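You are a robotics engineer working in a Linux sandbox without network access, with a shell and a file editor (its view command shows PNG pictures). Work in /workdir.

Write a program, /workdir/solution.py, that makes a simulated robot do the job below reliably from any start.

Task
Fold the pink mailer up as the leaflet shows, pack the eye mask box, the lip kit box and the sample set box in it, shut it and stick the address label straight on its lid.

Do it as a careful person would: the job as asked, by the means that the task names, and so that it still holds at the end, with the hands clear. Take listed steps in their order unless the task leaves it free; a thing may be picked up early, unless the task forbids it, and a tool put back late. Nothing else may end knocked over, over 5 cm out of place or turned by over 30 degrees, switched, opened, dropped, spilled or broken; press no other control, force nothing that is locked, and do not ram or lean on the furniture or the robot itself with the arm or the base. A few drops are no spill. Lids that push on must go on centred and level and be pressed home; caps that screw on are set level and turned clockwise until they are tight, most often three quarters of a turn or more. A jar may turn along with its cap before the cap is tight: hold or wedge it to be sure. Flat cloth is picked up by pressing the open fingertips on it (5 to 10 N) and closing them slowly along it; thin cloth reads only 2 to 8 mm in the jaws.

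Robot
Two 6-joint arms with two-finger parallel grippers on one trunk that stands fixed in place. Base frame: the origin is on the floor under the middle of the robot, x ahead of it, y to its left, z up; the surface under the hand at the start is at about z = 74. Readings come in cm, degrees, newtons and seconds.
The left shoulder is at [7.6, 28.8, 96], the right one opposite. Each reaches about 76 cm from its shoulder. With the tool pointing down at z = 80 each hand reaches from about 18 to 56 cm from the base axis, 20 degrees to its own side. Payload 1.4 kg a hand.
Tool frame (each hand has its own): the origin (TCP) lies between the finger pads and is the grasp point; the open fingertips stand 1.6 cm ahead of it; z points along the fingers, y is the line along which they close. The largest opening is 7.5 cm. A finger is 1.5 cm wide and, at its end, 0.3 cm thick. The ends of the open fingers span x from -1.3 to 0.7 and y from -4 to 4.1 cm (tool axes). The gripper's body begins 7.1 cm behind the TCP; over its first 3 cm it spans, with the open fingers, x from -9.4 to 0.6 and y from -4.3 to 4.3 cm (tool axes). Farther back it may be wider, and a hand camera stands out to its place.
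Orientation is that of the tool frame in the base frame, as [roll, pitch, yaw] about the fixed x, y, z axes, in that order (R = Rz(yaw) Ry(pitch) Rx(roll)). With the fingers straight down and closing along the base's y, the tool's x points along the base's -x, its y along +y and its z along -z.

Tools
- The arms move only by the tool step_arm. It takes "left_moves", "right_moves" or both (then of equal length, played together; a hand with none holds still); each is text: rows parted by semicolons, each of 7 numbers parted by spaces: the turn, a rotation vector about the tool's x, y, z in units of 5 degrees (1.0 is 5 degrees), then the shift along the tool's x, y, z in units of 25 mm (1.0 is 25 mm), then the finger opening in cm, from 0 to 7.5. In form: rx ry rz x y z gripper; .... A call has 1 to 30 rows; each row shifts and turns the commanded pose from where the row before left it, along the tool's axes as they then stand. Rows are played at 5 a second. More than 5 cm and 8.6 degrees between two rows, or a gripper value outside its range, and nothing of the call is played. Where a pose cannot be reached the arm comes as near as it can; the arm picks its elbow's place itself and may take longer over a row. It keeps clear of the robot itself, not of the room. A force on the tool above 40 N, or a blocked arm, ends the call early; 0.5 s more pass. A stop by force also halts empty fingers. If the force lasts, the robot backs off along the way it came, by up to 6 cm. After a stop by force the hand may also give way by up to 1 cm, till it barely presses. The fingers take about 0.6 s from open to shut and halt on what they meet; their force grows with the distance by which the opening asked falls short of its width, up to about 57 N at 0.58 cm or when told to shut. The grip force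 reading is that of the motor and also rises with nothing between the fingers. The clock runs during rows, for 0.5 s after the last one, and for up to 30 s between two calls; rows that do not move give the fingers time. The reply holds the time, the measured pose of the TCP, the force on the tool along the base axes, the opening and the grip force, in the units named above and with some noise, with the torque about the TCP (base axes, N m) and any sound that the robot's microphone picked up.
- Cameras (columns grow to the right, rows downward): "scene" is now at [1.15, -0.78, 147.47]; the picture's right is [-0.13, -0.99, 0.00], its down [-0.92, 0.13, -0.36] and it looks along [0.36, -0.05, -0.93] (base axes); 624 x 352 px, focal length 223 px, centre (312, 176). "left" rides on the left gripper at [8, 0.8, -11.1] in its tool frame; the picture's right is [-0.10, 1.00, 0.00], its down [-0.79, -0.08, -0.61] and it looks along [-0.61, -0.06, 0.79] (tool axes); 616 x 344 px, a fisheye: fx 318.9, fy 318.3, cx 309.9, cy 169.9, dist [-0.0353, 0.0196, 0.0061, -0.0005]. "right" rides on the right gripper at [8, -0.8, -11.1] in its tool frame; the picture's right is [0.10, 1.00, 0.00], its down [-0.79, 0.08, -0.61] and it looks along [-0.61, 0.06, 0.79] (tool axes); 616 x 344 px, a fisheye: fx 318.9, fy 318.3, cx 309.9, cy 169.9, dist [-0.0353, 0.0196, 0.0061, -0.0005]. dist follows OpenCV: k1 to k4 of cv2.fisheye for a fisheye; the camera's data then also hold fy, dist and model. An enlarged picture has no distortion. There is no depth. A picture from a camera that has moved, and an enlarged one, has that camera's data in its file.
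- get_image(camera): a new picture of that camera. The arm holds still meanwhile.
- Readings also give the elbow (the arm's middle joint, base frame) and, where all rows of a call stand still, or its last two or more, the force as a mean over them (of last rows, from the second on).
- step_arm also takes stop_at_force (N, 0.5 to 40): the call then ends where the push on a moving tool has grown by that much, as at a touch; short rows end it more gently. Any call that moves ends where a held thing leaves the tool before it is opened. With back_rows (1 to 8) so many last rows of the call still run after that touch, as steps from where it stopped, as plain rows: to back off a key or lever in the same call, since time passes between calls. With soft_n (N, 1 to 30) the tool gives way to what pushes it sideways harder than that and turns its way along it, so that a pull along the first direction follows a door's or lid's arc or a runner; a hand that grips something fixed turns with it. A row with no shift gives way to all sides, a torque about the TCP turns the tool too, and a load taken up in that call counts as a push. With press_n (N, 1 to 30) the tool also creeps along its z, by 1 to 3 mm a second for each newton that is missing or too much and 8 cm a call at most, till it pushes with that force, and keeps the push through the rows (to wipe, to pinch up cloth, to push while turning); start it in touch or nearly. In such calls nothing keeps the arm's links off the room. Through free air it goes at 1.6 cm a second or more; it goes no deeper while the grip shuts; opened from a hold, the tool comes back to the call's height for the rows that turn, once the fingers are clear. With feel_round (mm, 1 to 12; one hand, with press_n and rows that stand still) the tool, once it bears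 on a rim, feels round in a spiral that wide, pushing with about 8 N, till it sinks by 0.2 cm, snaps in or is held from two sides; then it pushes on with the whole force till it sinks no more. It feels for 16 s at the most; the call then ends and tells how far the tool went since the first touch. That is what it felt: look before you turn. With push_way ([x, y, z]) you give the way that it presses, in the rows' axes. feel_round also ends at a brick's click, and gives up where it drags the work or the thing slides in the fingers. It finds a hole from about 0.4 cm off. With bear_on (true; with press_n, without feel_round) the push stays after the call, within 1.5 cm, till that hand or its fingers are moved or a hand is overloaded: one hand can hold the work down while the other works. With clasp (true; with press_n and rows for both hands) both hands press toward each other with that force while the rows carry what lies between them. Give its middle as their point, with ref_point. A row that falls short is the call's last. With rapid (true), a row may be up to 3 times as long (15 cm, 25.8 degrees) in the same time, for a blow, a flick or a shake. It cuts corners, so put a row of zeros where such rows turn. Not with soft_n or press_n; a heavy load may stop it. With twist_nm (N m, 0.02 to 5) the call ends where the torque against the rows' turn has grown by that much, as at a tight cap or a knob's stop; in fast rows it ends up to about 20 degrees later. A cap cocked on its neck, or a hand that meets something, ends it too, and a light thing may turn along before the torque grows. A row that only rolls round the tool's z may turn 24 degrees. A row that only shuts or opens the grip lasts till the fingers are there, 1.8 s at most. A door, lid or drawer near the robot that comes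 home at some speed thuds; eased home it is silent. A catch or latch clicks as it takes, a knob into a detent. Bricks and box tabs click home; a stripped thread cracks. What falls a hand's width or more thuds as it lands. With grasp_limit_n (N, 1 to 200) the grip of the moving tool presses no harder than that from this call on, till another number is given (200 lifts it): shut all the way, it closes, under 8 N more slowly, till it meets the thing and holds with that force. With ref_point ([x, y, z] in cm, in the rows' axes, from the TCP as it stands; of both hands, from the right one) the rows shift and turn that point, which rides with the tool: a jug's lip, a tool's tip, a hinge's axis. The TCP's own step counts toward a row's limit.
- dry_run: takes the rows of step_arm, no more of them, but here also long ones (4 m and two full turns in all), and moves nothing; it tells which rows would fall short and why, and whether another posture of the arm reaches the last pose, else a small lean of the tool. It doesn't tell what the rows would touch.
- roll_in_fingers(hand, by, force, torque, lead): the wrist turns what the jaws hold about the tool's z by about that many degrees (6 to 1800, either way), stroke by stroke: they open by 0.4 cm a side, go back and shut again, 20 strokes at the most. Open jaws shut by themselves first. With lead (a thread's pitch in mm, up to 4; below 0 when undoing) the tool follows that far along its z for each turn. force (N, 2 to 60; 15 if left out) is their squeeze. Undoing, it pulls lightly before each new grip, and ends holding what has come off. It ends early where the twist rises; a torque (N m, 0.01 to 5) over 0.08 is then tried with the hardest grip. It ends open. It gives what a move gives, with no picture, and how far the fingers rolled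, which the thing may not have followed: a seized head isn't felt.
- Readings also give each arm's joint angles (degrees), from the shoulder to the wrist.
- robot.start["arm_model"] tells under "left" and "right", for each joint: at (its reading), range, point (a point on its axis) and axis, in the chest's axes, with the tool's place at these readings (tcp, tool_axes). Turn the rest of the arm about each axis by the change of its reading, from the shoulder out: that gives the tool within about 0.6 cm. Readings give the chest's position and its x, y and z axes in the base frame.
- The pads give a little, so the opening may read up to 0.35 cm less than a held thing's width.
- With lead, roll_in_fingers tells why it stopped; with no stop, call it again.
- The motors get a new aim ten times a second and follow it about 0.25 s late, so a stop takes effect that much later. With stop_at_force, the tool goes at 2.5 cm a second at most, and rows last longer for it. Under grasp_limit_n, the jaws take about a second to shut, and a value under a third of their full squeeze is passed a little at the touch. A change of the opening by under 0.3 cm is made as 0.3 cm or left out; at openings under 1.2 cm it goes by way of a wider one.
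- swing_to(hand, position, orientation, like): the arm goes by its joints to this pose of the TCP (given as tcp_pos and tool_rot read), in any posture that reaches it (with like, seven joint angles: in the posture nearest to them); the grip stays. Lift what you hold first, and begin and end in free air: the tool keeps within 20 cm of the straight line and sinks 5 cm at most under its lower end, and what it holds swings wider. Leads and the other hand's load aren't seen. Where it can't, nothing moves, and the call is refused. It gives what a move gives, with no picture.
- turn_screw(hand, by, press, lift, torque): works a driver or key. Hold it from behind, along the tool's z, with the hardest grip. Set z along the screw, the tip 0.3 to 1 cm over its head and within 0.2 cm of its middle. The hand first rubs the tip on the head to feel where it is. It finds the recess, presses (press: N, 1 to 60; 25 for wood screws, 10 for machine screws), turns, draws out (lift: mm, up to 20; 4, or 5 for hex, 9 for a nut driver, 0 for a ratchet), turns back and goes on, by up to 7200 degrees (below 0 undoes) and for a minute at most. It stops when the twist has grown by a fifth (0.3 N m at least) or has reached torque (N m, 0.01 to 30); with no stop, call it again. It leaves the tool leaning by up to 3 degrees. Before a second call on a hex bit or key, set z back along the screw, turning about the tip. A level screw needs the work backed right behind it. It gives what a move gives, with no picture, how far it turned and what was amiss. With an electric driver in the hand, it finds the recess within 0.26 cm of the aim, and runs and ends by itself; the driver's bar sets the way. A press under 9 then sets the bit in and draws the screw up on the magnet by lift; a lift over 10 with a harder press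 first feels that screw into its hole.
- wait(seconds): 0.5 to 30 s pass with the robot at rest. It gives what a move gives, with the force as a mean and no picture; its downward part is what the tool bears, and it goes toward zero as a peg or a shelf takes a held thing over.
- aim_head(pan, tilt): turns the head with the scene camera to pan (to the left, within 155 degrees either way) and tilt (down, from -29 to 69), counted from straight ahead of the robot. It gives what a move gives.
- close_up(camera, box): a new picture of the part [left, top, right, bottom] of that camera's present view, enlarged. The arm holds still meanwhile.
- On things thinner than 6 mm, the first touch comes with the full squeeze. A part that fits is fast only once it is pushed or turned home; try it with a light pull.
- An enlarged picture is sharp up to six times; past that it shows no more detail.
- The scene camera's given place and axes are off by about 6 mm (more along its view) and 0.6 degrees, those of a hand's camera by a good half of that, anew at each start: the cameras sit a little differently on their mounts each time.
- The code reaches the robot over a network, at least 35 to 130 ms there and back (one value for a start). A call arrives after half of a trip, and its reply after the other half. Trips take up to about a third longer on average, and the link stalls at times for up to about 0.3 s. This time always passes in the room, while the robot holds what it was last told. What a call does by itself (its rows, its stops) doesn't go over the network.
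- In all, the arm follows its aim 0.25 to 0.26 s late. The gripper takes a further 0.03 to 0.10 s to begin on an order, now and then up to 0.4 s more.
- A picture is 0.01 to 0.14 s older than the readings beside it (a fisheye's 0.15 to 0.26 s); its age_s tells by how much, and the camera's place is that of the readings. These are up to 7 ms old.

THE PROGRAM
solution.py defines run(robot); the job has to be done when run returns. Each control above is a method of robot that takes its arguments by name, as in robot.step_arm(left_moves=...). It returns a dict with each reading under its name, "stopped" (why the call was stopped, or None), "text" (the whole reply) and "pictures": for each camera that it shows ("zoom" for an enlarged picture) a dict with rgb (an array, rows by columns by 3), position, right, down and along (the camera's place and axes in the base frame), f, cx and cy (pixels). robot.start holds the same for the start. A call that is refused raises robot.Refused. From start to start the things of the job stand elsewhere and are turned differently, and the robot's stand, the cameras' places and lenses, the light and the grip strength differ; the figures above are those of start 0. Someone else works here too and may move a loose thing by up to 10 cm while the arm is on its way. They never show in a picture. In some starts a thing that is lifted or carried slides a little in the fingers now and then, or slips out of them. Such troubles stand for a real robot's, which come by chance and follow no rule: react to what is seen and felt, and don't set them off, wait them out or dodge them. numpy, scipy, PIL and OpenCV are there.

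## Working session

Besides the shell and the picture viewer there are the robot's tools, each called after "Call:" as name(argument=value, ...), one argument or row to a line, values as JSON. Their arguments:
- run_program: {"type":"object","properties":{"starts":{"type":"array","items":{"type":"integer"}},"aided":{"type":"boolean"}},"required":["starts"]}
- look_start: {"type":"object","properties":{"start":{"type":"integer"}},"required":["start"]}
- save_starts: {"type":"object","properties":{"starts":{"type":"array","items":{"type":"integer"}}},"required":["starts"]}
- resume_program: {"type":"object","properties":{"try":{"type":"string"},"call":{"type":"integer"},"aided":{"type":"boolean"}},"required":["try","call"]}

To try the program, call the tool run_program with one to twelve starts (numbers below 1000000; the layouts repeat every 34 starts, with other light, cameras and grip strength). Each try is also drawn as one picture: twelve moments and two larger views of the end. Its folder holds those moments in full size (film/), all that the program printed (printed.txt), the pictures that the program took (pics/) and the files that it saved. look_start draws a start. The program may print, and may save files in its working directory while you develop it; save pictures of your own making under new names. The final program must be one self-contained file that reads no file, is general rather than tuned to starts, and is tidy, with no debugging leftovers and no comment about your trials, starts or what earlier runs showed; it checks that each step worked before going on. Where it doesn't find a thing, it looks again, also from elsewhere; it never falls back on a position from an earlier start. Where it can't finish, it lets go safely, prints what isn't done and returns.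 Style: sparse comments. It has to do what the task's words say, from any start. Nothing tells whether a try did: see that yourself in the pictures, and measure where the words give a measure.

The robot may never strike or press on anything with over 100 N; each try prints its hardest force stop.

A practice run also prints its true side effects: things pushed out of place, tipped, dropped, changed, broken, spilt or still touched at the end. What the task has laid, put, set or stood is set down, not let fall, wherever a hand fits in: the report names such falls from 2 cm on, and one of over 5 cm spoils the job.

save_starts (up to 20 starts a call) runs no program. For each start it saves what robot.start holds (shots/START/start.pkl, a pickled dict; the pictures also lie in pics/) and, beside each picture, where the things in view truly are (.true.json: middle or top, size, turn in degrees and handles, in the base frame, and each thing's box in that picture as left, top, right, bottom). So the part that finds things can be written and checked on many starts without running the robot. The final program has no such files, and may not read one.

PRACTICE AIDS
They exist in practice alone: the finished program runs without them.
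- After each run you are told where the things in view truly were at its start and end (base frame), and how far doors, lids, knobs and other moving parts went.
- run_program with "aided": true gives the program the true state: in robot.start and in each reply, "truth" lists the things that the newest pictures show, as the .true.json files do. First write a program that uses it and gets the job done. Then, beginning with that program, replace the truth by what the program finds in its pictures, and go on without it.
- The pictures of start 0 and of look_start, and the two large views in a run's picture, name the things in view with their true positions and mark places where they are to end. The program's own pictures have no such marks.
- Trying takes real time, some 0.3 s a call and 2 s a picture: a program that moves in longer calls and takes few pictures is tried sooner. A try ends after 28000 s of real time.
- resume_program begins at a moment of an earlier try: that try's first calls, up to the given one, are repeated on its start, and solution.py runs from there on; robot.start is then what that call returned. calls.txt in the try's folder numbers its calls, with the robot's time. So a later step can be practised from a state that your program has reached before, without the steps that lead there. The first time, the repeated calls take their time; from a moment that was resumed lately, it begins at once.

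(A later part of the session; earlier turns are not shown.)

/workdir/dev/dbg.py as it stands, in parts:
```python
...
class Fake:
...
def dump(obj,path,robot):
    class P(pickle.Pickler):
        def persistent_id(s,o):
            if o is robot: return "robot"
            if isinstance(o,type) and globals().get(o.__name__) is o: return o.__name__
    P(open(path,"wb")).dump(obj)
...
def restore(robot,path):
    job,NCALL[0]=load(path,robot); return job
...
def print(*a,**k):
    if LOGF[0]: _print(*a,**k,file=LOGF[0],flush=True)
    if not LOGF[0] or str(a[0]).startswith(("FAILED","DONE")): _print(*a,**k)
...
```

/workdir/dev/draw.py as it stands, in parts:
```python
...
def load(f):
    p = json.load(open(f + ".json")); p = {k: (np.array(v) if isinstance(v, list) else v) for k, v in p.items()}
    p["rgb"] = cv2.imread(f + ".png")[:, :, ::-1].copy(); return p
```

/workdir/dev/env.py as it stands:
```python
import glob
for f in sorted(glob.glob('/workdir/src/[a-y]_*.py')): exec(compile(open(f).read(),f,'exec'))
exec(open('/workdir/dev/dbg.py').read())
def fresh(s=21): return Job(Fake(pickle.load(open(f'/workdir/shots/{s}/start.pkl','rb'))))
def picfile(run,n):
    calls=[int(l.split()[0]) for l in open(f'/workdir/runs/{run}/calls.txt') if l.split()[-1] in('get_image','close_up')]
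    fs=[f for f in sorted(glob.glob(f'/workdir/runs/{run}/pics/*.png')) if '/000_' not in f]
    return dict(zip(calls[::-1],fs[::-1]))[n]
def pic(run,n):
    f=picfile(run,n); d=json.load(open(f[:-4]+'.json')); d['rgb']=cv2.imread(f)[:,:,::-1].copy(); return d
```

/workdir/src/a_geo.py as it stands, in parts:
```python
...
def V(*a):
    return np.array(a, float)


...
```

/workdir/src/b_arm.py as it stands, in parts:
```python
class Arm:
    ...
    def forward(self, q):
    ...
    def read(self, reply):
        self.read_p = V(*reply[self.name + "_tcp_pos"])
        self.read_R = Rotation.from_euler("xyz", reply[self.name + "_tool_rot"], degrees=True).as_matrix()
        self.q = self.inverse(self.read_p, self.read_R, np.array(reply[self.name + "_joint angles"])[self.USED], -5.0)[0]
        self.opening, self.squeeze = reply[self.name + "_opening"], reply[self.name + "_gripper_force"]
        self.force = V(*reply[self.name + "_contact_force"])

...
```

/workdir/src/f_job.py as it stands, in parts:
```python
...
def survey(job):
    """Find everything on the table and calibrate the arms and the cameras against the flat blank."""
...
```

```bash
cd /workdir && cat > dev/body2.py <<'P'
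exec(open('/workdir/dev/env.py').read())
from scipy.optimize import least_squares
job=restore(Fake(None),"/workdir/runs/095_start0/survey.pkl"); A=job.left
rows=[]
for run,g in (('097',0.0),('103',7.0)):
  for kind,grip,qs,text in pickle.load(open(f'runs/{run}_start0/body.pkl','rb')):
    k=re.search(r"short: row ([\d, ]+) \(",text)
    if not k: continue
    first=int(k[1].split(",")[0]); why=re.search(r"row (\d+): ([a-z' ]+)",text)
    if first<=7 or "body" not in why[2]: continue
    i=first-7; rows.append((kind,g,(qs[i]+qs[i-1])/2))
pickle.dump(rows,open('/tmp/rows.pkl','wb'))
F=[A.forward(r[2]) for r in rows]
P_=np.array([f[0] for f in F]); R_=np.array([f[1] for f in F]); J=np.array([f[2] for f in F]); G=np.array([r[1] for r in rows]); K=np.array([r[0] for r in rows])
def sd(c,b):
    o=np.stack([c[...,0]-b[0],c[...,1]-b[1],c[...,2]-b[2]],-1)
    return np.linalg.norm(np.maximum(o,0),axis=-1)+np.minimum(o.max(-1),0)
def T(v): return P_+np.einsum('nij,nj->ni',R_,np.broadcast_to(v,(len(G),3)))
k=np.linspace(0,1,9)
def line(a,c): return a[:,None]+k[:,None]*(c-a)[:,None]
def parts(x):
    b=x[:3]; out=[]
    def cap(a,c,r,s=None):
        s=r if s is None else s
        return (sd(line(a,c),b)-(r+k*(s-r))).min(1)
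    out.append(cap(T(V(-3.8,0,-18.4)),T(V(x[3],0,x[4])),4.3,x[5]))
    out.append(cap(T(V(0,0,-14)),T(V(8.6,1,-12.5)),2.5))
    out.append(cap(T(V(x[6],0,x[7])),T(V(x[3],0,x[4])),x[8],x[5]))
    out.append(np.minimum(*[cap(T(V(x[9],0,x[10])+s*(x[11]+G/2)[:,None]*Y),T(V(x[12],0,x[13])+s*(x[14]+G/2)[:,None]*Y),x[15],x[16]) for s in(-1,1)]))
    cam=line(T(V(0,0,-14)),T(V(8.6,1,-12.5))); up=line(J[:,1],J[:,2])
    out.append(np.linalg.norm(cam[:,:,None]-up[:,None],axis=-1).min((1,2))-x[17])
    return np.array(out).T
x0=V(15.3,42.3,85.2, -6.7,-7.9,5.1, -2.3,-8.8,5.2, -2,-5,0.5, 0,1,0, 3,1.4, 6)
best=None
for seed in range(6):
    rng=np.random.default_rng(seed)
    s=least_squares(lambda x:np.r_[parts(x).min(1),0.05*(x-x0)],x0+rng.normal(size=len(x0))*0.5*(seed>0),loss="soft_l1",f_scale=0.3)
    if best is None or s.cost<best.cost: best=s
x=best.x; D=parts(x); f=D.min(1)
print(best.cost,len(f)); print(x[:3],x[3:6],x[6:9],x[9:12],x[12:15],x[15:]); print(np.percentile(f,[0,2,10,50,90,98,100]),np.bincount(D.argmin(1)))
P
python dev/body2.py
```

```text
45.8421400708414 700
[15.32 42.38 85.17] [-6.65 -8.57  5.4 ] [-2.34 -8.24  5.22] [-2.   -6.03 -0.  ] [-0.    0.91  0.  ] [4.15 1.48 6.03]
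[-2.54 -1.11 -0.58 -0.01  0.51  1.6   3.78] [ 62  27  72 483  56]
```

```bash
cd /workdir && wc -l src/*.py && cat src/a_geo.py src/b_arm.py
```

```text
   121 src/a_geo.py
   353 src/b_arm.py
    86 src/c_view.py
   170 src/d_model.py
   245 src/e_fit.py
    82 src/e_gcartons.py
    77 src/e_hlabel.py
    35 src/e_iroom.py
   141 src/f_job.py
    53 src/g_ashove.py
   143 src/g_cartons.py
   387 src/h_walls.py
   116 src/i_sides.py
   187 src/j_lid.py
   217 src/k_label.py
     1 src/y_run.py
  2414 total
"""Fold the pink mailer, pack the three boxes, shut it and stick on the label."""
import re
from collections import namedtuple

import cv2
import numpy as np
from scipy.optimize import minimize
from scipy.spatial.transform import Rotation

TABLE = 74.0
HANDS = ("left", "right")
X, Y, Z = np.eye(3)
TIP = 1.6 * Z
PINCHED, DOUBLE = 0.1, 0.42
DOWN = np.diag([-1.0, 1.0, -1.0])


class Failed(Exception):
    """A step of the job could not be done."""


def V(*a):
    return np.array(a, float)


def unit(v):
    return np.asarray(v, float) / np.linalg.norm(v)


def cs(a):
    return np.cos(np.radians(a)), np.sin(np.radians(a))


def wrap(a, period=360.0):
    return (a + period / 2) % period - period / 2


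def turn(v):
    return cv2.Rodrigues(np.radians(np.asarray(v, float)))[0]


def rotvec(R):
    return np.degrees(Rotation.from_matrix(R).as_rotvec())


def rx(a):
    return turn(a * X)


def ry(a):
    return turn(a * Y)


def rz(a):
    return turn(a * Z)


def ori(heading, tilt=0.0, roll=0.0):
    """Fingers tilted from straight down towards the heading, then rolled."""
    return rz(heading) @ ry(-tilt) @ DOWN @ rz(roll)


def bearing(v):
    return float(np.degrees(np.arctan2(v[1], v[0])))


class Pose(namedtuple("Pose", "p R grip push free", defaults=(None, np.zeros(3), False))):
    """A pose of a hand. push: the force (N) of the fingertips; free: reached by the joints, not in a line."""

    def moved(self, shift):
        return self._replace(p=self.p + shift, push=np.zeros(3))

    def back(self, distance):
        return self.moved(-distance * self.R[:, 2])

    def opened(self, grip):
        return self._replace(grip=grip)

    def pushing(self, push):
        return self._replace(push=push)

    def freely(self):
        return self._replace(free=True)

    def carried(self, before, after):
        """The pose that rides along with a thing (anything with an R and a centre) from one place to the next."""
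        Q = after.R @ before.R.T
        return self._replace(p=after.centre + Q @ (self.p - before.centre), R=Q @ self.R)


Block = namedtuple("Block", "centre R half")


def distance(blocks, points):
    """How far each point lies outside the nearest of the blocks."""
    centres, Rs, halves = (np.array(part) for part in zip(*blocks))
    beyond = np.abs((points - centres[:, None]) @ Rs) - halves[:, None]
    return (np.linalg.norm(np.maximum(beyond, 0), axis=-1) + np.minimum(beyond.max(-1), 0)).min(0)


TRUNK = Block(np.zeros(3), np.eye(3), V(15.7, 42.7, 85.6))


def at(point, R, grip=None, finger=0, push=np.zeros(3)):
    """Pose with a fingertip (finger = +-1) or the middle of both tips at the point."""
    offset = TIP + (finger * grip / 2 * Y if finger else 0)
    return Pose(np.asarray(point, float) - R @ offset, R, grip, push)


def looking_at(point, R, reach):
    """Pose in which a hand's camera shows the point from that far, above the open fingers."""
    return Pose(point - R @ (V(8, 0, -11.1) + reach * unit(V(-0.42, 0, 0.9))), R, 7.5)


def tool(along, closing):
    """Orientation with the fingers pointing along one direction and the tool's y nearest to the other."""
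    z = unit(along)
    x = unit(np.cross(closing, z))
    return np.c_[x, np.cross(z, x), z]


class Arm:
    """Kinematics of one arm, with the errors between its readings and its true pose."""
    USED = [0, 1, 3, 4, 5, 6]
    # joint zeros, mount of the arm, mount of the camera (degrees, cm)
    SPREAD = V(1.2, 1.2, 1.2, 1.8, 1.3, 2.2, .3, .3, .3, .6, .6, .05, .3, .3, .3, .25, .25, .25)
    SAG = V(0, 0.09, 0.15, 0.25, 0.45, 0)
    FRICTION = V(0.3, 0.7, 0.45, 0.45, 0.45, 0.35)
    STIFFNESS = V(1.4, 1.4, 1.4, 0.175, 0.175, 0.175)
    HAND = V(*[(x, y, -8.6, 1.5) for x in (-7.9, -4.4, -0.9) for y in (-3, 0, 3)], (-4.4, 0, -13, 3.3),
             (-4.4, 0, -17, 3.3), (-3, 0, -5, 2.5), (1.5, 0, -13.5, 1), (5, 0, -12.7, 1), (8.5, 0, -12, 1.9))
    FINGER = V((0, 0.2, 1.1, 0.5), (-0.7, 0.4, -0.8, 1.1), (-1.6, 0.6, -3, 1.7))
    # The spheres round the hand that the robot keeps off its own body; the last one is the camera.
    GUARD = np.vstack([np.linspace(a, b, 7) for a, b in (((-3.8, 0, -18.4, 4.3), (-6.7, 0, -7.9, 5.1)),
                                                         ((-2.3, 0, -8.8, 5.2), (0, 0, 1, 1.4)),
                                                         ((0, 0, -14, 2.5), (8.6, 0, -12.5, 2.5)))])

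    def __init__(self, name, start):
        model, chest = start["arm_model"][name], V(*start["chest position"])
        self.name = name
        self.side = 1 if name == "left" else -1
        self.zero = np.array(model["at"])[self.USED]
        self.limits = np.array(model["range"])[self.USED]
        self.points = np.array(model["point"])[self.USED] + chest
        self.axes = np.array([unit(model["axis"][i]) for i in self.USED])
        self.tcp = model["tcp"] + chest
        u, _, vt = np.linalg.svd(np.array(model["tool_axes"]).T)
        self.tool = u @ vt
        self.error = np.zeros(len(self.SPREAD))
        self.q = self.zero.copy()
        self.read(start)
        self.sync(self.read_p, self.read_R)
        self.grip = float(np.clip(self.opening, 0, 7.5))
        self.adrift = False
        self.other = None
        self.rest = at(V(24, 42 * self.side, 100), ori(20 * self.side), 7.5).freely()

    def forward(self, q):
        R, t, points, axes = np.eye(3), np.zeros(3), [], []
        for axis, point, angle in zip(self.axes, self.points, q - self.zero):
            points.append(R @ point + t)
            axes.append(R @ axis)
            Q = turn(axis * angle)
            t = t + R @ (point - Q @ point)
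            R = R @ Q
        return R @ self.tcp + t, R @ self.tool, np.array(points), np.array(axes)

    def inverse(self, p, R, q=None, margin=0.0):
        """Joint angles for a pose and how far they miss it."""
        if q is None:
            heading = self.axes[0, 2] * bearing(p - 24 * R[:, 2] - self.points[0])
            q = V(heading, 35, 110, 20, 90, 0)
        for _ in range(40):
            p1, R1, points, axes = self.forward(q)
            miss = np.r_[p - p1, 20 * cv2.Rodrigues(R @ R1.T)[0].ravel()]
            if np.linalg.norm(miss) < 0.005:
                break
            J = np.r_[np.cross(axes, p1 - points).T, 20 * axes.T]
            step = np.degrees(np.linalg.solve(J.T @ J + 0.3 * np.eye(6), J.T @ miss))
            step *= min(1, 20 / np.abs(step).max())
            q = np.clip(q + step, self.limits[:, 0] + margin, self.limits[:, 1] - margin)
            q[2] = max(q[2], 22)
        return q, float(np.linalg.norm(miss))

    def sag(self, q):
        p, R, points, axes = self.forward(q)
        masses = ((points[1:3].mean(0), 2, 0.9), (points[2:4].mean(0), 3, 1.2),
                  (points[4], 4, 0.4), (p - 11 * R[:, 2], 6, 0.9))
        torque = np.zeros(6)
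        for centre, joints, kg in masses:
            torque[:joints] -= 0.098 * kg * np.cross(axes, centre - points)[:joints, 2]
        return self.SAG * (torque - V(0, 7, 0, 0, 0, 0))

    def true_pose(self, q, error=None):
        e = self.error if error is None else error
        p, R = self.forward(q + e[:6] + self.sag(q))[:2]
        Q = turn(e[9:12])
        return self.points[0] + e[6:9] + Q @ (p - self.points[0]), Q @ R

    def joints_for(self, pose, near=None):
        """Joint readings at which the hand truly has this pose, and by how much it falls short."""
        e, Q = self.error, turn(self.error[9:12])
        p = self.points[0] + Q.T @ (pose.p - self.points[0] - e[6:9])
        q, miss = self.inverse(p, Q.T @ pose.R, None if near is None else near + e[:6], -5.0)
        q = q - e[:6] - self.sag(q)
        return q, miss + np.maximum(0, np.maximum(self.limits[:, 0] + 1.5 - q, q - self.limits[:, 1] + 1.5)).sum()

    def links(self, q):
        """Spheres (centres, radii) along the forearm, the wrist, the hand, its fingers and its camera."""
        p, R, points, _ = self.forward(q)
        hand = p + V((-3.8, 0, -18.4), (-4.4, 0, -9), (-3, 0, -5), TIP, (0, 0, -14), (8.5, 0, -12)) @ R.T
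        ends = ((points[2], 6.0, points[3], 6.0), (points[3], 4.7, points[4], 4.7), (hand[0], 4.3, hand[1], 5.3),
                (hand[2], 3.0, hand[3], 0.0), (hand[4], 1.5, hand[5], 1.5))
        spheres = np.vstack([np.linspace(np.r_[a, r], np.r_[b, s], 7) for a, r, b, s in ends])
        return spheres[:, :3], spheres[:, 3]

    def hull(self, q, grip=None):
        """Spheres (centres, radii) that fill the arm from its elbow on; with the fingers if their opening is given."""
        p, R = self.true_pose(q)
        points, hand = self.forward(q)[2], self.HAND
        if grip is not None:
            hand = np.vstack([hand, *[(self.FINGER + (0, grip / 2, 0, 0)) * (1, k, 1, 1) for k in (-1, 1)]])
        arm = np.vstack([np.linspace(points[2], points[3], 6), np.linspace(points[3], points[4], 3)])
        return np.vstack([arm, p + hand[:, :3] @ R.T]), np.r_[np.full(len(arm), 4.0), hand[:, 3]]

    def outline(self):
        """Spheres (centre, radius) that cover the whole arm as it stands."""
        points = self.forward(self.q)[2]
        upper = np.linspace(np.r_[points[1], 5.5], np.r_[points[2], 7.5], 7)
        return np.vstack([upper, np.c_[self.links(self.q)]])

    def clearance(self, q, blocks, grip=None):
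        centres, radii = self.hull(q, grip)
        return (distance(blocks, centres) - radii).min() if blocks else np.inf

    def gap(self, q, other_q):
        (a, r), (b, s) = self.links(q), self.other.links(other_q)
        return (np.linalg.norm(a[:, None] - b, axis=2) - r[:, None] - s).min()

    def room(self, q):
        """How far the arm stays from the trunk, its own upper arm, the table and the ends of its joints' ranges."""
        p, R, points, _ = self.forward(q)
        centres, radii = self.links(q)
        guard = p + self.GUARD[:, :3] @ R.T
        trunk = distance([TRUNK], np.vstack([centres[:14], guard])) - np.r_[radii[:14] + 1, self.GUARD[:, 3]]
        upper = np.linalg.norm(np.linspace(points[1], points[2], 12) - guard[-1], axis=1) - 7.5
        table = (centres[:, 2] - radii - TABLE)[np.r_[0:21, 28:35]]
        # The force reading runs wild where the elbow is all but shut.
        joints = min(*(q - self.limits[:, 0]), *(self.limits[:, 1] - q), self.limits[2, 1] - 9 - q[2])
        return min(trunk.min(), upper.min(), table.min(), joints / 3)

    def rate(self, poses, blocks=(), other_q=None, floor=0.0):
        """The least room along the poses; below zero where they are out of reach. It stops at the floor."""
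        q, worst = None, np.inf
        for pose in poses:
            q, miss = self.joints_for(pose, q)
            worst = min(worst, self.room(q), self.clearance(q, blocks)) if miss < 0.1 else -miss
            if other_q is not None:
                worst = min(worst, self.gap(q, other_q))
            if worst < floor:
                break
        return worst

    def read(self, reply):
        self.read_p = V(*reply[self.name + "_tcp_pos"])
        self.read_R = Rotation.from_euler("xyz", reply[self.name + "_tool_rot"], degrees=True).as_matrix()
        self.q = self.inverse(self.read_p, self.read_R, np.array(reply[self.name + "_joint angles"])[self.USED], -5.0)[0]
        self.opening, self.squeeze = reply[self.name + "_opening"], reply[self.name + "_gripper_force"]
        self.force = V(*reply[self.name + "_contact_force"])

    def sync(self, p, R):
        self.sent = (p, R)
        self.aim = self.inverse(p, R, self.q, -5.0)[0]
        self.lead, self.push = np.zeros(6), np.zeros(3)

    @property
    def pose(self):
        return Pose(*self.true_pose(self.q), self.opening)

    @property
    def goal(self):
        return Pose(*self.true_pose(self.aim), self.grip, self.push)

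    def tip(self, finger=0):
        p, R, opening = self.pose[:3]
        return p + R @ (TIP + finger * opening / 2 * Y)

    def counts(self, way, speed, spin):
        """How many steps each leg of the way takes."""
        legs = zip([self.goal, *way], way)
        return [int(np.ceil(max(np.linalg.norm(b.p - a.p) / speed, np.linalg.norm(rotvec(a.R.T @ b.R)) / spin,
                                np.linalg.norm(b.push - a.push) / 3.5, 0.5) - 0.02)) for a, b in legs]

    def plan(self, way, counts, blocks):
        """Evenly spaced steps along the way: joint readings, opening and push."""
        last, q, out = self.goal, self.aim, []
        for pose, count in zip(way, counts):
            pose = pose._replace(grip=last.grip) if pose.grip is None else pose
            if pose.free:
                out += self.travel(q, last.grip, pose, blocks)
                last, q = pose, out[-1][0]
                continue
            swing = rotvec(last.R.T @ pose.R)
            for k in np.arange(1, count + 1) / count:
                q, miss = self.joints_for(Pose(last.p + k * (pose.p - last.p), last.R @ turn(k * swing)), q)
                if miss > 3.0:
                    raise Failed(f"the {self.name} hand cannot reach {np.round(pose.p)}")
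                out.append((np.clip(q, self.limits[:, 0] + 1.5, self.limits[:, 1] - 1.5),
                            last.grip + k * (pose.grip - last.grip), last.push + k * (pose.push - last.push)))
            last = pose
        return out

    def sweep(self, stops):
        """Joint angles, a row apart, straight from stop to stop."""
        out = []
        for q, end in zip(stops, stops[1:]):
            hands = [self.forward(q + k * (end - q))[:2] for k in np.linspace(0, 1, 9)]
            fastest = max(max(np.linalg.norm(b[0] - a[0]) / 3.6, np.linalg.norm(rotvec(a[1].T @ b[1])) / 6.5)
                          for a, b in zip(hands, hands[1:]))
            out += list(np.linspace(q, end, int(8 * fastest) + 2)[1:])
        return out

    def travel(self, q, grip, pose, blocks):
        """Steps that take the joints from q to the pose, higher up where something is in the way."""
        low, high = self.limits[:, 0] + 1.5, self.limits[:, 1] - 1.5
        end, miss = self.joints_for(pose)
        if miss > 3.0:
            raise Failed(f"the {self.name} hand cannot reach {np.round(pose.p)}")
        end, wide = np.clip(end, low, high), max(grip, pose.grip)

        def spare(joints):
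            return min(self.clearance(joints, blocks, wide), self.gap(joints, self.other.aim), self.room(joints) + 1.5)

        def raised(joints, height, back):
            p, R = self.forward(joints)[:2]
            return self.inverse(p + height * Z - back * R[:, 2], R, joints, 4.0)[0]

        def routes():
            yield []
            for height, back in ((6, 0), (3, 6), (13, 0), (12, 8), (22, 0)):
                up, down = raised(q, height, back), raised(end, height, back)
                yield from ([down], [up], [up, down], [up, self.joints_for(self.rest)[0], down])

        enough, best = min(2.5, spare(q) - 0.2, spare(end) - 0.2), (-np.inf, None)
        for vias in routes():
            path = self.sweep([q, *vias, end])
            best = max(best, (min(map(spare, path)), path), key=lambda option: option[0])
            if best[0] >= enough:
                break
        grips = np.linspace(grip, pose.grip, len(best[1]) + 1)[1:]
        return [(joints, opening, np.zeros(3)) for joints, opening in zip(best[1], grips)]

    def rows(self, steps):
        """Rows for step_arm; each joint is led by its friction and by the push that it has to give."""
        out = []
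        for q, grip, push in steps:
            p, R, points, axes = self.forward(q)
            torque = np.cross(axes, p + R @ TIP - points) / 100 @ np.c_[push, self.push]
            give, before = (torque / self.STIFFNESS[:, None]).T
            self.lead = np.clip(self.lead + 4 * (q - self.aim) + give - before, -self.FRICTION, self.FRICTION)
            p, R = self.forward(np.clip(q + self.lead + give, self.limits[:, 0] + 0.5, self.limits[:, 1] - 0.5))[:2]
            p0, R0 = self.sent
            swing, shift = rotvec(R0.T @ R), R0.T @ (p - p0)
            part = 1 / max(1, np.linalg.norm(swing) / 8.5, np.linalg.norm(shift) / 4.9)
            p, R = p0 + part * R0 @ shift, R0 @ turn(part * swing)
            row = np.r_[part * swing / 5, part * shift / 2.5, np.clip(grip, 0, 7.5)]
            out.append(" ".join(f"{x:.4f}" for x in row))
            self.sent, self.aim, self.grip, self.push = (p, R), q, grip, push
        return "; ".join(out)


class Rig:
    """The robot, moved and read in true coordinates."""
    HEAD_SPREAD = V(.45, .45, .7, .45, .45, .45)

    def __init__(self, robot):
        self.robot = robot
        self.left, self.right = (Arm(name, robot.start) for name in HANDS)
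        self.arms = {"left": self.left, "right": self.right}
        self.left.other, self.right.other = self.right, self.left
        self.obstacles = list
        self.head_error = np.zeros(6)
        self.scene = robot.start["pictures"]["scene"]
        self.reply = robot.start
        self.clicks = 0

    def call(self, name, **args):
        self.reply = getattr(self.robot, name)(**args)
        for arm in self.arms.values():
            if arm.name + "_tcp_pos" in self.reply:
                arm.read(self.reply)
        return self.reply

    def move(self, ways, speed=3.0, spin=6.5, together=False, **options):
        """Play the ways {arm: [poses]}; speed in cm and spin in degrees a row. together: pose for pose in step."""
        for arm, way in ways.items():
            if arm.adrift and way[0].free:
                self.resync(arm)
        counts = {arm: arm.counts(way, speed, spin) for arm, way in ways.items()}
        if together:
            counts = dict.fromkeys(ways, np.max(list(counts.values()), 0))
        plans = {arm: arm.plan(way, counts[arm], self.obstacles()) for arm, way in ways.items()}
        count, done = max(map(len, plans.values())), 0
        plans = {arm: steps + steps[-1:] * (count - len(steps)) for arm, steps in plans.items()}
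        while done < count:
            idle = {arm: [(arm.aim, arm.grip, arm.push)] * 2 for arm in self.arms.values() if arm not in plans}
            reply = self.play({arm: steps[done:done + 30] for arm, steps in plans.items()}, **options)
            short = re.search(r"out of reach[^:]*: row (\d+)", reply["text"])
            if not reply["stopped"]:
                for arm in plans if short else ():
                    self.resync(arm)
                if max(map(float, re.findall(r"short by ([\d.]+) cm", reply["text"])), default=0) > 2.5:
                    return False
                done += int(short[1]) if short else 30
                continue
            if idle:
                self.play(idle)
            slip = re.search(r"row (\d+)[^:]*: the held thing left", reply["text"])
            if not slip:
                return False
            done += max(int(slip[1]) - 1, 1)
        return True

    def play(self, plans, **options):
        reply = self.call("step_arm", **{arm.name + "_moves": arm.rows(steps) for arm, steps in plans.items()}, **options)
        self.clicks += reply["text"].count("click")
        # A stop sets the commands of both hands to their readings.
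        for arm in self.arms.values() if reply["stopped"] else ():
            arm.sync(arm.read_p, arm.read_R)
            arm.adrift = True
        return reply

    def go(self, arm, *way, **options):
        return self.move({arm: way}, **options)

    def grip(self, arm, opening, limit=200):
        """Work the fingers alone and wait for them."""
        self.play({arm: [(arm.aim, opening, arm.push)] * 2}, grasp_limit_n=limit)
        return arm.opening

    def settle(self, arm, pose):
        """Go to a pose in free air and take out what the joints' friction leaves of the way."""
        self.go(arm, pose)
        for _ in range(2):
            miss = pose.p + pose.R @ TIP - arm.tip()
            if np.linalg.norm(miss) > 0.15:
                self.go(arm, arm.goal.moved(0.6 * miss))

    def resync(self, arm):
        """Command the present pose outright, since rows only add to a command that is no longer known exactly."""
        p, R = arm.forward(arm.q)[:2]
        arm.sync(p, R)
        try:
            self.call("swing_to", hand=arm.name, position=p.tolist(), like=np.insert(arm.q, 2, 0).tolist(),
                      orientation=Rotation.from_matrix(R).as_euler("xyz", degrees=True).tolist())
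            arm.adrift = False
        except self.robot.Refused:
            arm.adrift = True

    def hand_view(self, arm):
        return View(self.call("get_image", camera=arm.name)["pictures"][arm.name], self, arm)

    def scene_view(self, centre=None, half=None):
        """The whole scene, or an enlargement that spans half (cm) to each side of the centre."""
        if centre is None:
            self.scene = self.call("get_image", camera="scene")["pictures"]["scene"]
            return View(self.scene, self)
        whole = View(self.scene, self)
        reach = self.scene["f"] * half / ((centre - whole.eye) @ whole.axes[2]) * whole.size / whole.size[0]
        middle = np.clip(whole.px(centre), reach, whole.size - reach)
        box = np.r_[middle - reach, middle + reach].astype(int).tolist()
        return View(self.call("close_up", camera="scene", box=box)["pictures"]["zoom"], self)
```

```bash
cd /workdir && cat src/h_walls.py
```

```text
def ear_pose(m, angle, lean, grip=0, radius=2.4, height=2.9, slope=None, finger=0):
    """Fingers pointing at the back right ear's crease along the slope, their tips where it would be at that angle."""
    R, (c, s) = m.bent(earBR=angle if slope is None else slope).frame("earBR"), cs(lean)
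    point = m.bent(earBR=angle).on("earBR", 8.98 + radius, 5.9 + height)
    return at(point, tool(R @ V(-c, -s, 0), R[:, 2]), grip, finger)


def scoop_pose(m, lean, angle, radius, slope=82):
    return ear_pose(m, angle, lean, 4, radius, slope=slope, finger=-1)


def handle_pose(m, angle, wall, grip=0):
    return ear_pose(m.bent(back=wall), angle, 34, grip, height=3.6)


def side_tool(m, side, tilt, lean):
    """Fingers closing across a side wall, pointing inward by the tilt and towards the lid by the lean."""
    (c, s), (cl, sl) = cs(tilt), cs(lean)
    return tool(m.R @ V(-side * s * cl, sl, -c * cl), m.R @ V(-c, 0, side * s))


def front_pose(m, angle, grip, off=0.0):
    """The left hand's pinch of the front wall from above."""
    m = m.bent(front=angle)
    R, (c, s) = m.frame("front"), cs(32)
    return at(m.on("front", -4.5, -9.7, CARD / 2 + off), tool(R @ V(s, c, 0), R[:, 2]), grip)


def choose_places(job):
    """Shift the working places so that the blank and the left hand stay clear of the feeder, leaflet and wall."""
    blocks, blank = job.fixtures(), job.m

    def blank_room(shift):
        job.shift = shift
        rims = np.vstack([job.place(36, 1, -113).rim(), job.place(39, 1, -96).bent(back=60).rim()])
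        return min(distance(blocks, rims).min(), 2.5) + shift @ (0.5, 0.15)

    def hand_room(y):
        m = Mailer.lying(39, y, -88, blank.angles).bent(back=88)
        return 0.1 * y + sum(min(*[job.left.clearance(job.left.joints_for(pose)[0], blocks, 0) for pose in way], 2.0)
                             for way in (flap_approach(m, -1), back_ear_way(m, -1)[:6]))

    job.shift = max((V(x, y) for x in (0, -1, -2) for y in range(0, -9, -1)), key=blank_room)
    job.left_y = max(range(-4, -17, -2), key=hand_room)
    print("   places", job.shift, job.left_y)  #D


def drag_places(m, goal):
    return [m.towards(goal, share) for share in np.linspace(0, 1, 2 + int(apart(m, goal) / 3))]


def plan_scoop(job, goal):
    """The right hand's lean and the left hand's hold for taking the blank to the goal by its ear, or None."""
    m, things, arm = job.m, job.things(), job.right
    places = drag_places(m, goal)
    room = [distance(things, place.rim()).min() for place in places]
    if min(room) < min(1.0, room[0], room[-1]) - 0.3 or not on_table(job, m(16, 8.8), 1):
        return None
    for lean in (0, -8, 8, -15):
        poses = [scoop_pose(m, lean, *p) for p in ((0, 7), (56, 5.4), (3, 7, 48), (42, 2.4, 45))]
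        way = [poses[0].moved(6 * Z), *poses, *[ear_pose(place, 45, lean) for place in places]]
        if arm.rate(way, things, floor=1.0) < 1.0:
            continue
        joints = [arm.joints_for(pose)[0] for pose in poses]
        if max(q[2] for q in joints[:2]) > 154:
            continue
        for point in (m(u, v, CARD) for u, v in ((-4, 5), (-7, 5), (-4, 8.8), (-11, 3))):
            for tilt, swing in ((12, 8), (12, -30), (20, 0), (3, 0)):
                hold = at(point, ori(bearing(point - job.left.points[0]) + swing, tilt), 7)
                if all(job.left.rate([hold, hold.moved(8 * Z)], things, q, 1.5) > 1.5 for q in joints):
                    return lean, hold
    return None


def shove_blank(job):
    m, goal = job.m, job.place(36, -2, -100)
    edges = ((19, 5.5, Y), (19, -5.5, -Y), (22.4, 3, X), (22.4, -3, X), (7.7, 26, X), (13.5, 19.3, X), (3.5, 29.3, Y),
             (4, -12.1, -Y), (10, -11.9, -Y), (14.4, -8.5, X), (14.4, 8.5, X))
    contacts = [(m(k * u, v), m.R @ (normal * (k, 1, 1))) for u, v, normal in edges for k in (-1, 1)]
    place = shove(job, m, goal, contacts, m.rim(), 14.5, job.things())
    if not place:
        raise Failed("the blank cannot be brought within reach")
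    job.m = m.placed(place.centre, place.R)
    job.look(shift=2, spin=8, half=42)


def scoop(job, lean, hold):
    """Lift the back right ear off the table and pinch it, while the left hand holds the blank; False if that missed."""
    rig, arm, left, planned = job.rig, job.right, job.left, job.m
    over = scoop_pose(planned, lean, 0, 7)
    rig.go(left, hold.moved(8 * Z).freely(), hold.moved(3 * Z))
    rig.go(arm, over.moved(6 * Z).freely(), over.moved(3 * Z), over.moved(3 * Z))
    if job.look(dict(earBR=2 + planned["earBR"] / 2), arm) > 2.5:
        return False
    m, hold = job.m, hold.carried(planned, job.m)
    inward = -m.R[:, 0]

    def tip(*place):
        return scoop_pose(m, lean, *place)

    rig.move({left: [hold.moved(Z), hold, hold.pushing(-16 * Z)], arm: [tip(0, 7).moved(1.3 * Z)]}, speed=0.7)
    if m["earBR"] < 14:
        down, edge = tip(-0.5, 6.44), tip(-0.5, 5.44)
        rig.go(arm, down, down.pushing(-4 * Z), edge.pushing(-3 * Z), edge.pushing(6 * inward - 2.5 * Z), speed=0.7)
        rig.go(arm, *[tip(a, 5.44).pushing(6 * (cs(a / 2)[0] * inward - cs(a / 2)[1] * Z)) for a in range(4, 57, 4)])
        peek(job, arm, "lifted")  #D
        rig.go(arm, tip(45, 6.2), tip(25, 8, 65), speed=2)
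    rig.go(arm, tip(3, 7, 48), speed=2)
    rig.go(arm, tip(4, 4.5, 48), tip(15, 3.2, 48), tip(42, 2.4, 45), speed=1)
    rig.go(arm, *[ear_pose(m, 45, lean, grip, finger=-1) for grip in (3, 2, 1)], *[ear_pose(m, 45, lean)] * 3)
    rig.go(left, hold.moved(Z), hold.moved(8 * Z), left.rest)
    job.m = m.bent(earBR=42)
    print("   scooped", lean, arm.opening)  #D
    return PINCHED < arm.opening < 1


def release(job, *arms, opening=3.0, back=8.0):
    """Open the fingers where they are and draw them back."""
    poses = {arm: arm.pose.opened(max(opening, arm.opening)) for arm in arms}
    job.rig.move({arm: [pose] * 3 + [pose.back(back)] for arm, pose in poses.items()}, grasp_limit_n=200)


def fetch_blank(job):
    """Bring the flat blank to the working place; ends with its back right ear in the right hand."""
    rig, arm, goal = job.rig, job.right, job.place(36, 1, -113).bent(earBR=42)
    job.park(job.left, arm)
    job.look(half=42)
    for _ in range(8):
        for _ in range(12):
            plan = plan_scoop(job, goal)
            if plan:
                break
            shove_blank(job)
        if plan and scoop(job, *plan):
            lean = plan[0]
            rig.go(arm, *[ear_pose(m.bent(back=6), 45, lean) for m in drag_places(job.m, goal)], ear_pose(goal, 42, lean), speed=2)
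            job.m = goal
            if arm.opening > PINCHED and job.look() < 3:
                m = job.m
                rig.go(arm, *[ear_pose(m, 42, lean, 1.5)] * 2, handle_pose(m, 42, 0, 1.5), *[handle_pose(m, 42, 0)] * 4)
                if arm.opening > PINCHED:
                    return
        release(job, arm, back=4)
        job.park(job.left, arm)
        job.m = job.m.bent(earBR=min(job.m["earBR"], 12))
        job.look(dict(earBR=8), half=42)
    raise Failed("the blank could not be picked up")


def take_stock(job):
    """Let go of the mailer and see how its walls and ears have sprung back."""
    release(job, job.left, job.right, opening=4)
    job.park(job.left, job.right)
    job.m = Mailer.lying(*job.m.t[:2], job.m.yaw, job.m.angles).bent(front=42, back=42)
    job.look(dict(front=12, back=12), shift=2, spin=8, half=42)
    job.look(dict(front=3, back=4, lid=2, earBR=10, earFR=8, earBL=8, earFL=8), half=42)


def regain_ear(job):
    """Take the back right ear again where it stands."""
    rig, arm, m, wall = job.rig, job.right, job.m, job.m["back"]
    if wall < 16:
        return fetch_blank(job)
    wide = handle_pose(m, max(m["earBR"], 42 - wall / 3), wall, 5.5)
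    rig.go(arm, wide.back(7).freely(), wide, speed=2)
    rig.go(arm, wide.opened(2), *[wide.opened(0)] * 4)
    print("   ear again", arm.opening)  #D


def crease_back_wall(job):
    """Fold the back wall well over by its ear and keep it there, so that it will stand by itself."""
    rig, arm = job.rig, job.right

    def sweep(wall):
        m = first.towards(last, np.clip((wall - 20) / 70, 0, 1))
        return handle_pose(m, np.interp(wall, (0, 60, 90, 115), (42, 22, 10, 0)), wall)

    for _ in range(4):
        first, last = job.m, job.place(38, 0, -80)
        if arm.opening > PINCHED:
            rig.go(arm, *[sweep(wall) for wall in (*range(10, 141, 10), 145) if wall > first["back"]])
            see(job, "over")  #D
            rig.call("wait", seconds=25)
            rig.go(arm, *map(sweep, range(140, 79, -10)))
            job.m = last.bent(back=80, earBR=14)
        print("   creased", arm.opening)  #D
        if arm.opening > PINCHED:
            return
        take_stock(job)
        regain_ear(job)
    raise Failed("the back wall could not be creased")


def catch_front_wall(job):
    """Lean the back wall back till the floor tips up, take the front wall and set the floor down again."""
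    rig, left, right = job.rig, job.left, job.right
    first, last = job.m, job.place(39, 1, -102)
    leaning = [handle_pose(first.towards(last, t), 14 + 10 * t, 80 - 40 * t) for t in np.linspace(0, 1, 6)]
    rig.go(right, *leaning, speed=2, spin=4)
    if right.opening < PINCHED:
        return False
    job.m = last.placed(last.centre, turn(-26 * last.R[:, 0]) @ last.R).bent(back=66, earBR=24)
    job.look(dict(back=6, lid=3, front=2 + last["front"] / 4, wingR=8), lift=1.2)
    tipped = job.m
    wide = front_pose(tipped, 30, 7, -1.5)
    rig.go(left, wide.back(6).moved(6 * Z).freely(), wide.back(6), wide, speed=2)
    rig.go(left, *[front_pose(tipped, 30, *p) for p in ((5, -1), (3, -0.5), (1, 0), (0, 0), (0, 0), (0, 0))])
    print("   front", left.opening)  #D
    if left.opening < PINCHED:
        release(job, left, opening=7)
        job.park(left)
        rig.go(right, *leaning[::-1], speed=2, spin=4)
        job.m = first
        return False
    flat, shares = job.place(39, 1, -96), np.linspace(0, 1, 8)
    rig.move({left: [front_pose(tipped.towards(flat, t), 30 + 62 * t, 0) for t in shares],
              right: [handle_pose(last.towards(flat, t), 24, 40 + 50 * t, 1.5) for t in shares]}, together=True)
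    job.m = flat.bent(back=75, earBR=15)
    release(job, right, back=6)
    job.park(right)
    see(job, "lowered")  #D
    return left.opening > PINCHED


def regain_front_wall(job):
    """Pinch a front wall that has sprung back half way, and bring it upright to the working place."""
    rig, left, m, angle = job.rig, job.left, job.m, job.m["front"]
    rig.go(left, front_pose(m, angle, 5).back(7).freely(), front_pose(m, angle, 5), speed=2)
    rig.go(left, front_pose(m, angle, 2), *[front_pose(m, angle, 0)] * 4)
    print("   front regained", left.opening)  #D
    if left.opening < PINCHED:
        return False
    job.m = job.place(42, 0, -99)
    rig.go(left, *[front_pose(m.towards(job.m, t), angle + (92 - angle) * t, 0) for t in np.linspace(0, 1, 8)], speed=1.5)
    return left.opening > PINCHED


def raise_front_wall(job):
    """Ends with the left hand holding the front wall upright and the floor down on the table."""
    rig, left = job.rig, job.left
    for _ in range(5):
        if regain_front_wall(job) if job.m["front"] > 32 else catch_front_wall(job):
            rig.go(left, left.goal.pushing(-6 * Z), speed=1)
            rig.go(left, left.pose.opened(0), *[left.pose.opened(1.5)] * 3)
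            job.m = job.m.bent(front=68)
            job.look(dict(front=8, back=8, lid=1, earBR=10, wingR=8))
            m = job.m = job.m.bent(front=90)
            rig.go(left, front_pose(m, 85, 1.5), *[front_pose(m, 91, 0)] * 4, front_pose(m, 91, 0).pushing(-3 * Z))
            print("   front again", left.opening)  #D
            if left.opening > PINCHED:
                return
        take_stock(job)
        if job.m["front"] <= 32:
            regain_ear(job)
            crease_back_wall(job)
    raise Failed("the front wall could not be raised")


def back_ear_way(m, side):
    """Poses in which a fingertip pushes a back ear right round; low down where the wall is loose, or it would open."""
    name, loose, outward = "earB" + "LR"[side > 0], m["back"] < 82, side * m.R[:, 0]
    m = m.bent(back=63) if loose else m
    way = [at(m.bent(**{name: a}).on(name, side * 12.4, 7.5 if loose else 8.3, -0.35),
              side_tool(m, side, 45, np.interp(a, (0, 130), (18 * (side < 0), 42))), 0) for a in (-20, *range(0, 166 if loose else 196, 15))]
    return [way[0].moved(5 * outward + 5 * Z).freely(), way[0].moved(3 * outward), *way]


def front_ear_way(m, side):
    def tip(angle):
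        c, s = cs(angle)
        height, tilt, lean = (3.8, 20, np.interp(angle, (0, 120), (10, 0))) if side > 0 else (4.6, 35, 16)
        return at(m(side * (9 + 3.6 * c + 0.4 * s), -5.9 + 3.6 * s - 0.6 * c, height), side_tool(m, side, tilt, lean), 0)

    return [tip(-30).moved(8 * Z).freely(), tip(-30).moved(3 * Z), *map(tip, range(-30, 181, 15))]


def push_ear(job, side, way, seconds):
    rig, arm = job.rig, job.arm(side)
    rig.go(arm, *way[:3])
    rig.go(arm, *way[3:], speed=2)
    see(job, "ear", (4 * side, 0, 3), 20)  #D
    rig.call("wait", seconds=seconds)
    rig.go(arm, *way[:6:-1], way[7].moved(5 * side * job.m.R[:, 0] + 7 * Z))


def fold_ears(job, side, enough=80):
    back, front = "earB" + "LR"[side > 0], "earF" + "LR"[side > 0]
    for seconds in (1, 12, 20):
        if min(job.m[back], job.m[front]) >= enough:
            return
        if job.m[back] < enough:
            loose = job.m["back"] < 82
            push_ear(job, side, back_ear_way(job.m, side), seconds + 9 * loose)
            job.m = job.m.bent(back=61 if loose else job.m["back"], **{back: 82})
        if job.m[front] < enough:
            push_ear(job, side, front_ear_way(job.m, side), seconds)
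            job.m = job.m.bent(**{front: 88})
        job.park(job.arm(side))
        job.look({"front": 2, "back": 5, "lid": 1, "wingR": 5, back: 12, front: 12}, half=28)
    if min(job.m[back], job.m[front]) < enough - 8:
        raise Failed("an ear does not stay folded")


def pull_back_wall(job):
    """Pinch the back right ear from above and pull its wall upright; it falls back less far than before."""
    rig, arm, m = job.rig, job.right, job.m

    def ear(wall, grip, angle=90):
        return at(m.bent(back=wall, earBR=angle).on("earBR", 12.18, 9.1), side_tool(m, 1, 0, 35 + 0.4 * (wall - 90)), grip)

    wide = ear(m["back"], 5, m["earBR"])
    rig.go(arm, wide.back(8).freely(), wide)
    rig.go(arm, ear(m["back"], 2), *[ear(m["back"], 0)] * 4, grasp_limit_n=200)
    print("   back ear", arm.opening)  #D
    if arm.opening > PINCHED:
        rig.go(arm, *[ear(wall, 0) for wall in (*np.linspace(m["back"], 94, 5), 94)])
        see(job, "pulled", (4, 0, 3), 20)  #D
        rig.go(arm, *[ear(84, 0)] * 2)
        job.m = m.bent(back=76)
    release(job, arm, back=7)
    job.look(dict(front=2, back=5, earBR=8, earFR=6))


def clamp_ears(job, overlap):
    """Pinch both right ears lightly, drag the back one down till its wall is upright and grip; False if it is not."""
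    rig, arm, m = job.rig, job.right, job.m

    def both(wall, grip):
        """Only the last centimetre of the fingers grips, so their tips have to be in the gap between the ears."""
        point = m.bent(back=wall, earBR=90).on("earBR", 14.42 + overlap, 7.2)
        return at(point, side_tool(m, 1, 0, 22 + 0.4 * (wall - 77)), grip)

    wall = m["back"]
    wide = both(wall, 6).moved(2.5 * max(cs(m["earBR"])[0], 0) * m.R[:, 0])
    rig.go(arm, wide.back(9).freely(), wide)
    rig.settle(arm, both(wall, 1.5))
    start = arm.goal
    # The first touch on thin card is often harder than asked for.
    for opening in (1.5, 1.9, 1.3, 1.7, 2.1, 1.4, 1.8, 2.2, 1.6, 2.0):
        rig.go(arm, *[start.opened(opening)] * 3, grasp_limit_n=4)
        rig.go(arm, *[start.opened(0)] * 7, grasp_limit_n=1)
        print("   both ears", arm.opening, arm.squeeze)  #D
        if arm.squeeze < 9:
            break
    for _ in range(9):
        short = 87 - job.m["back"]
        if abs(short) < 2.5 or wall > 106 or not PINCHED < arm.opening < DOUBLE:
            break
        wall += np.sign(short) * np.clip(0.7 * abs(short) + 4 * (wall == m["back"]), 3, 10)
        rig.go(arm, *[both(wall, 0).moved(start.p - both(m["back"], 0).p)] * 2, speed=0.5)
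        job.look(dict(back=5, lid=0.5), shift=0.3, spin=1)
    print("   dragged", arm.opening, arm.squeeze, wall)  #D
    rig.go(arm, *[arm.goal] * 5, grasp_limit_n=200)
    print("   clamped", arm.opening, m.local(arm.tip()))  #D
    return PINCHED < arm.opening < DOUBLE and 83 < job.m["back"] < 91


def clamp_walls(job):
    """With the left hand on the front wall, get both walls upright in one pinch of the right hand."""
    for overlap in (0.45, 0.7, 0.25, 0.55, 0.9, 0.35):
        fold_ears(job, 1, 66)
        if job.m["back"] < 72:
            pull_back_wall(job)
        if job.m["back"] < 69:
            continue
        if clamp_ears(job, overlap):
            release(job, job.left, opening=2)
            job.park(job.left)
            job.m = job.m.bent(front=89, earBR=88, earFR=88)
            if walls_upright(job):
                return
            take_stock(job)
            raise_front_wall(job)
        else:
            release(job, job.right, back=9)
            job.m = job.m.bent(back=min(job.m["back"], 75))
            job.look(dict(front=2, back=6, earBR=8, earFR=6))
    raise Failed("the back wall could not be set upright")


def walls_upright(job):
    """Whether the right hand still has both ears; a wall that it has lost springs far back."""
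    job.m = job.m.bent(front=89)
    job.look(dict(front=13, back=4, lid=1), spin=5)
    return job.right.opening > PINCHED and job.m["front"] > 80 and job.m["back"] > 81
```

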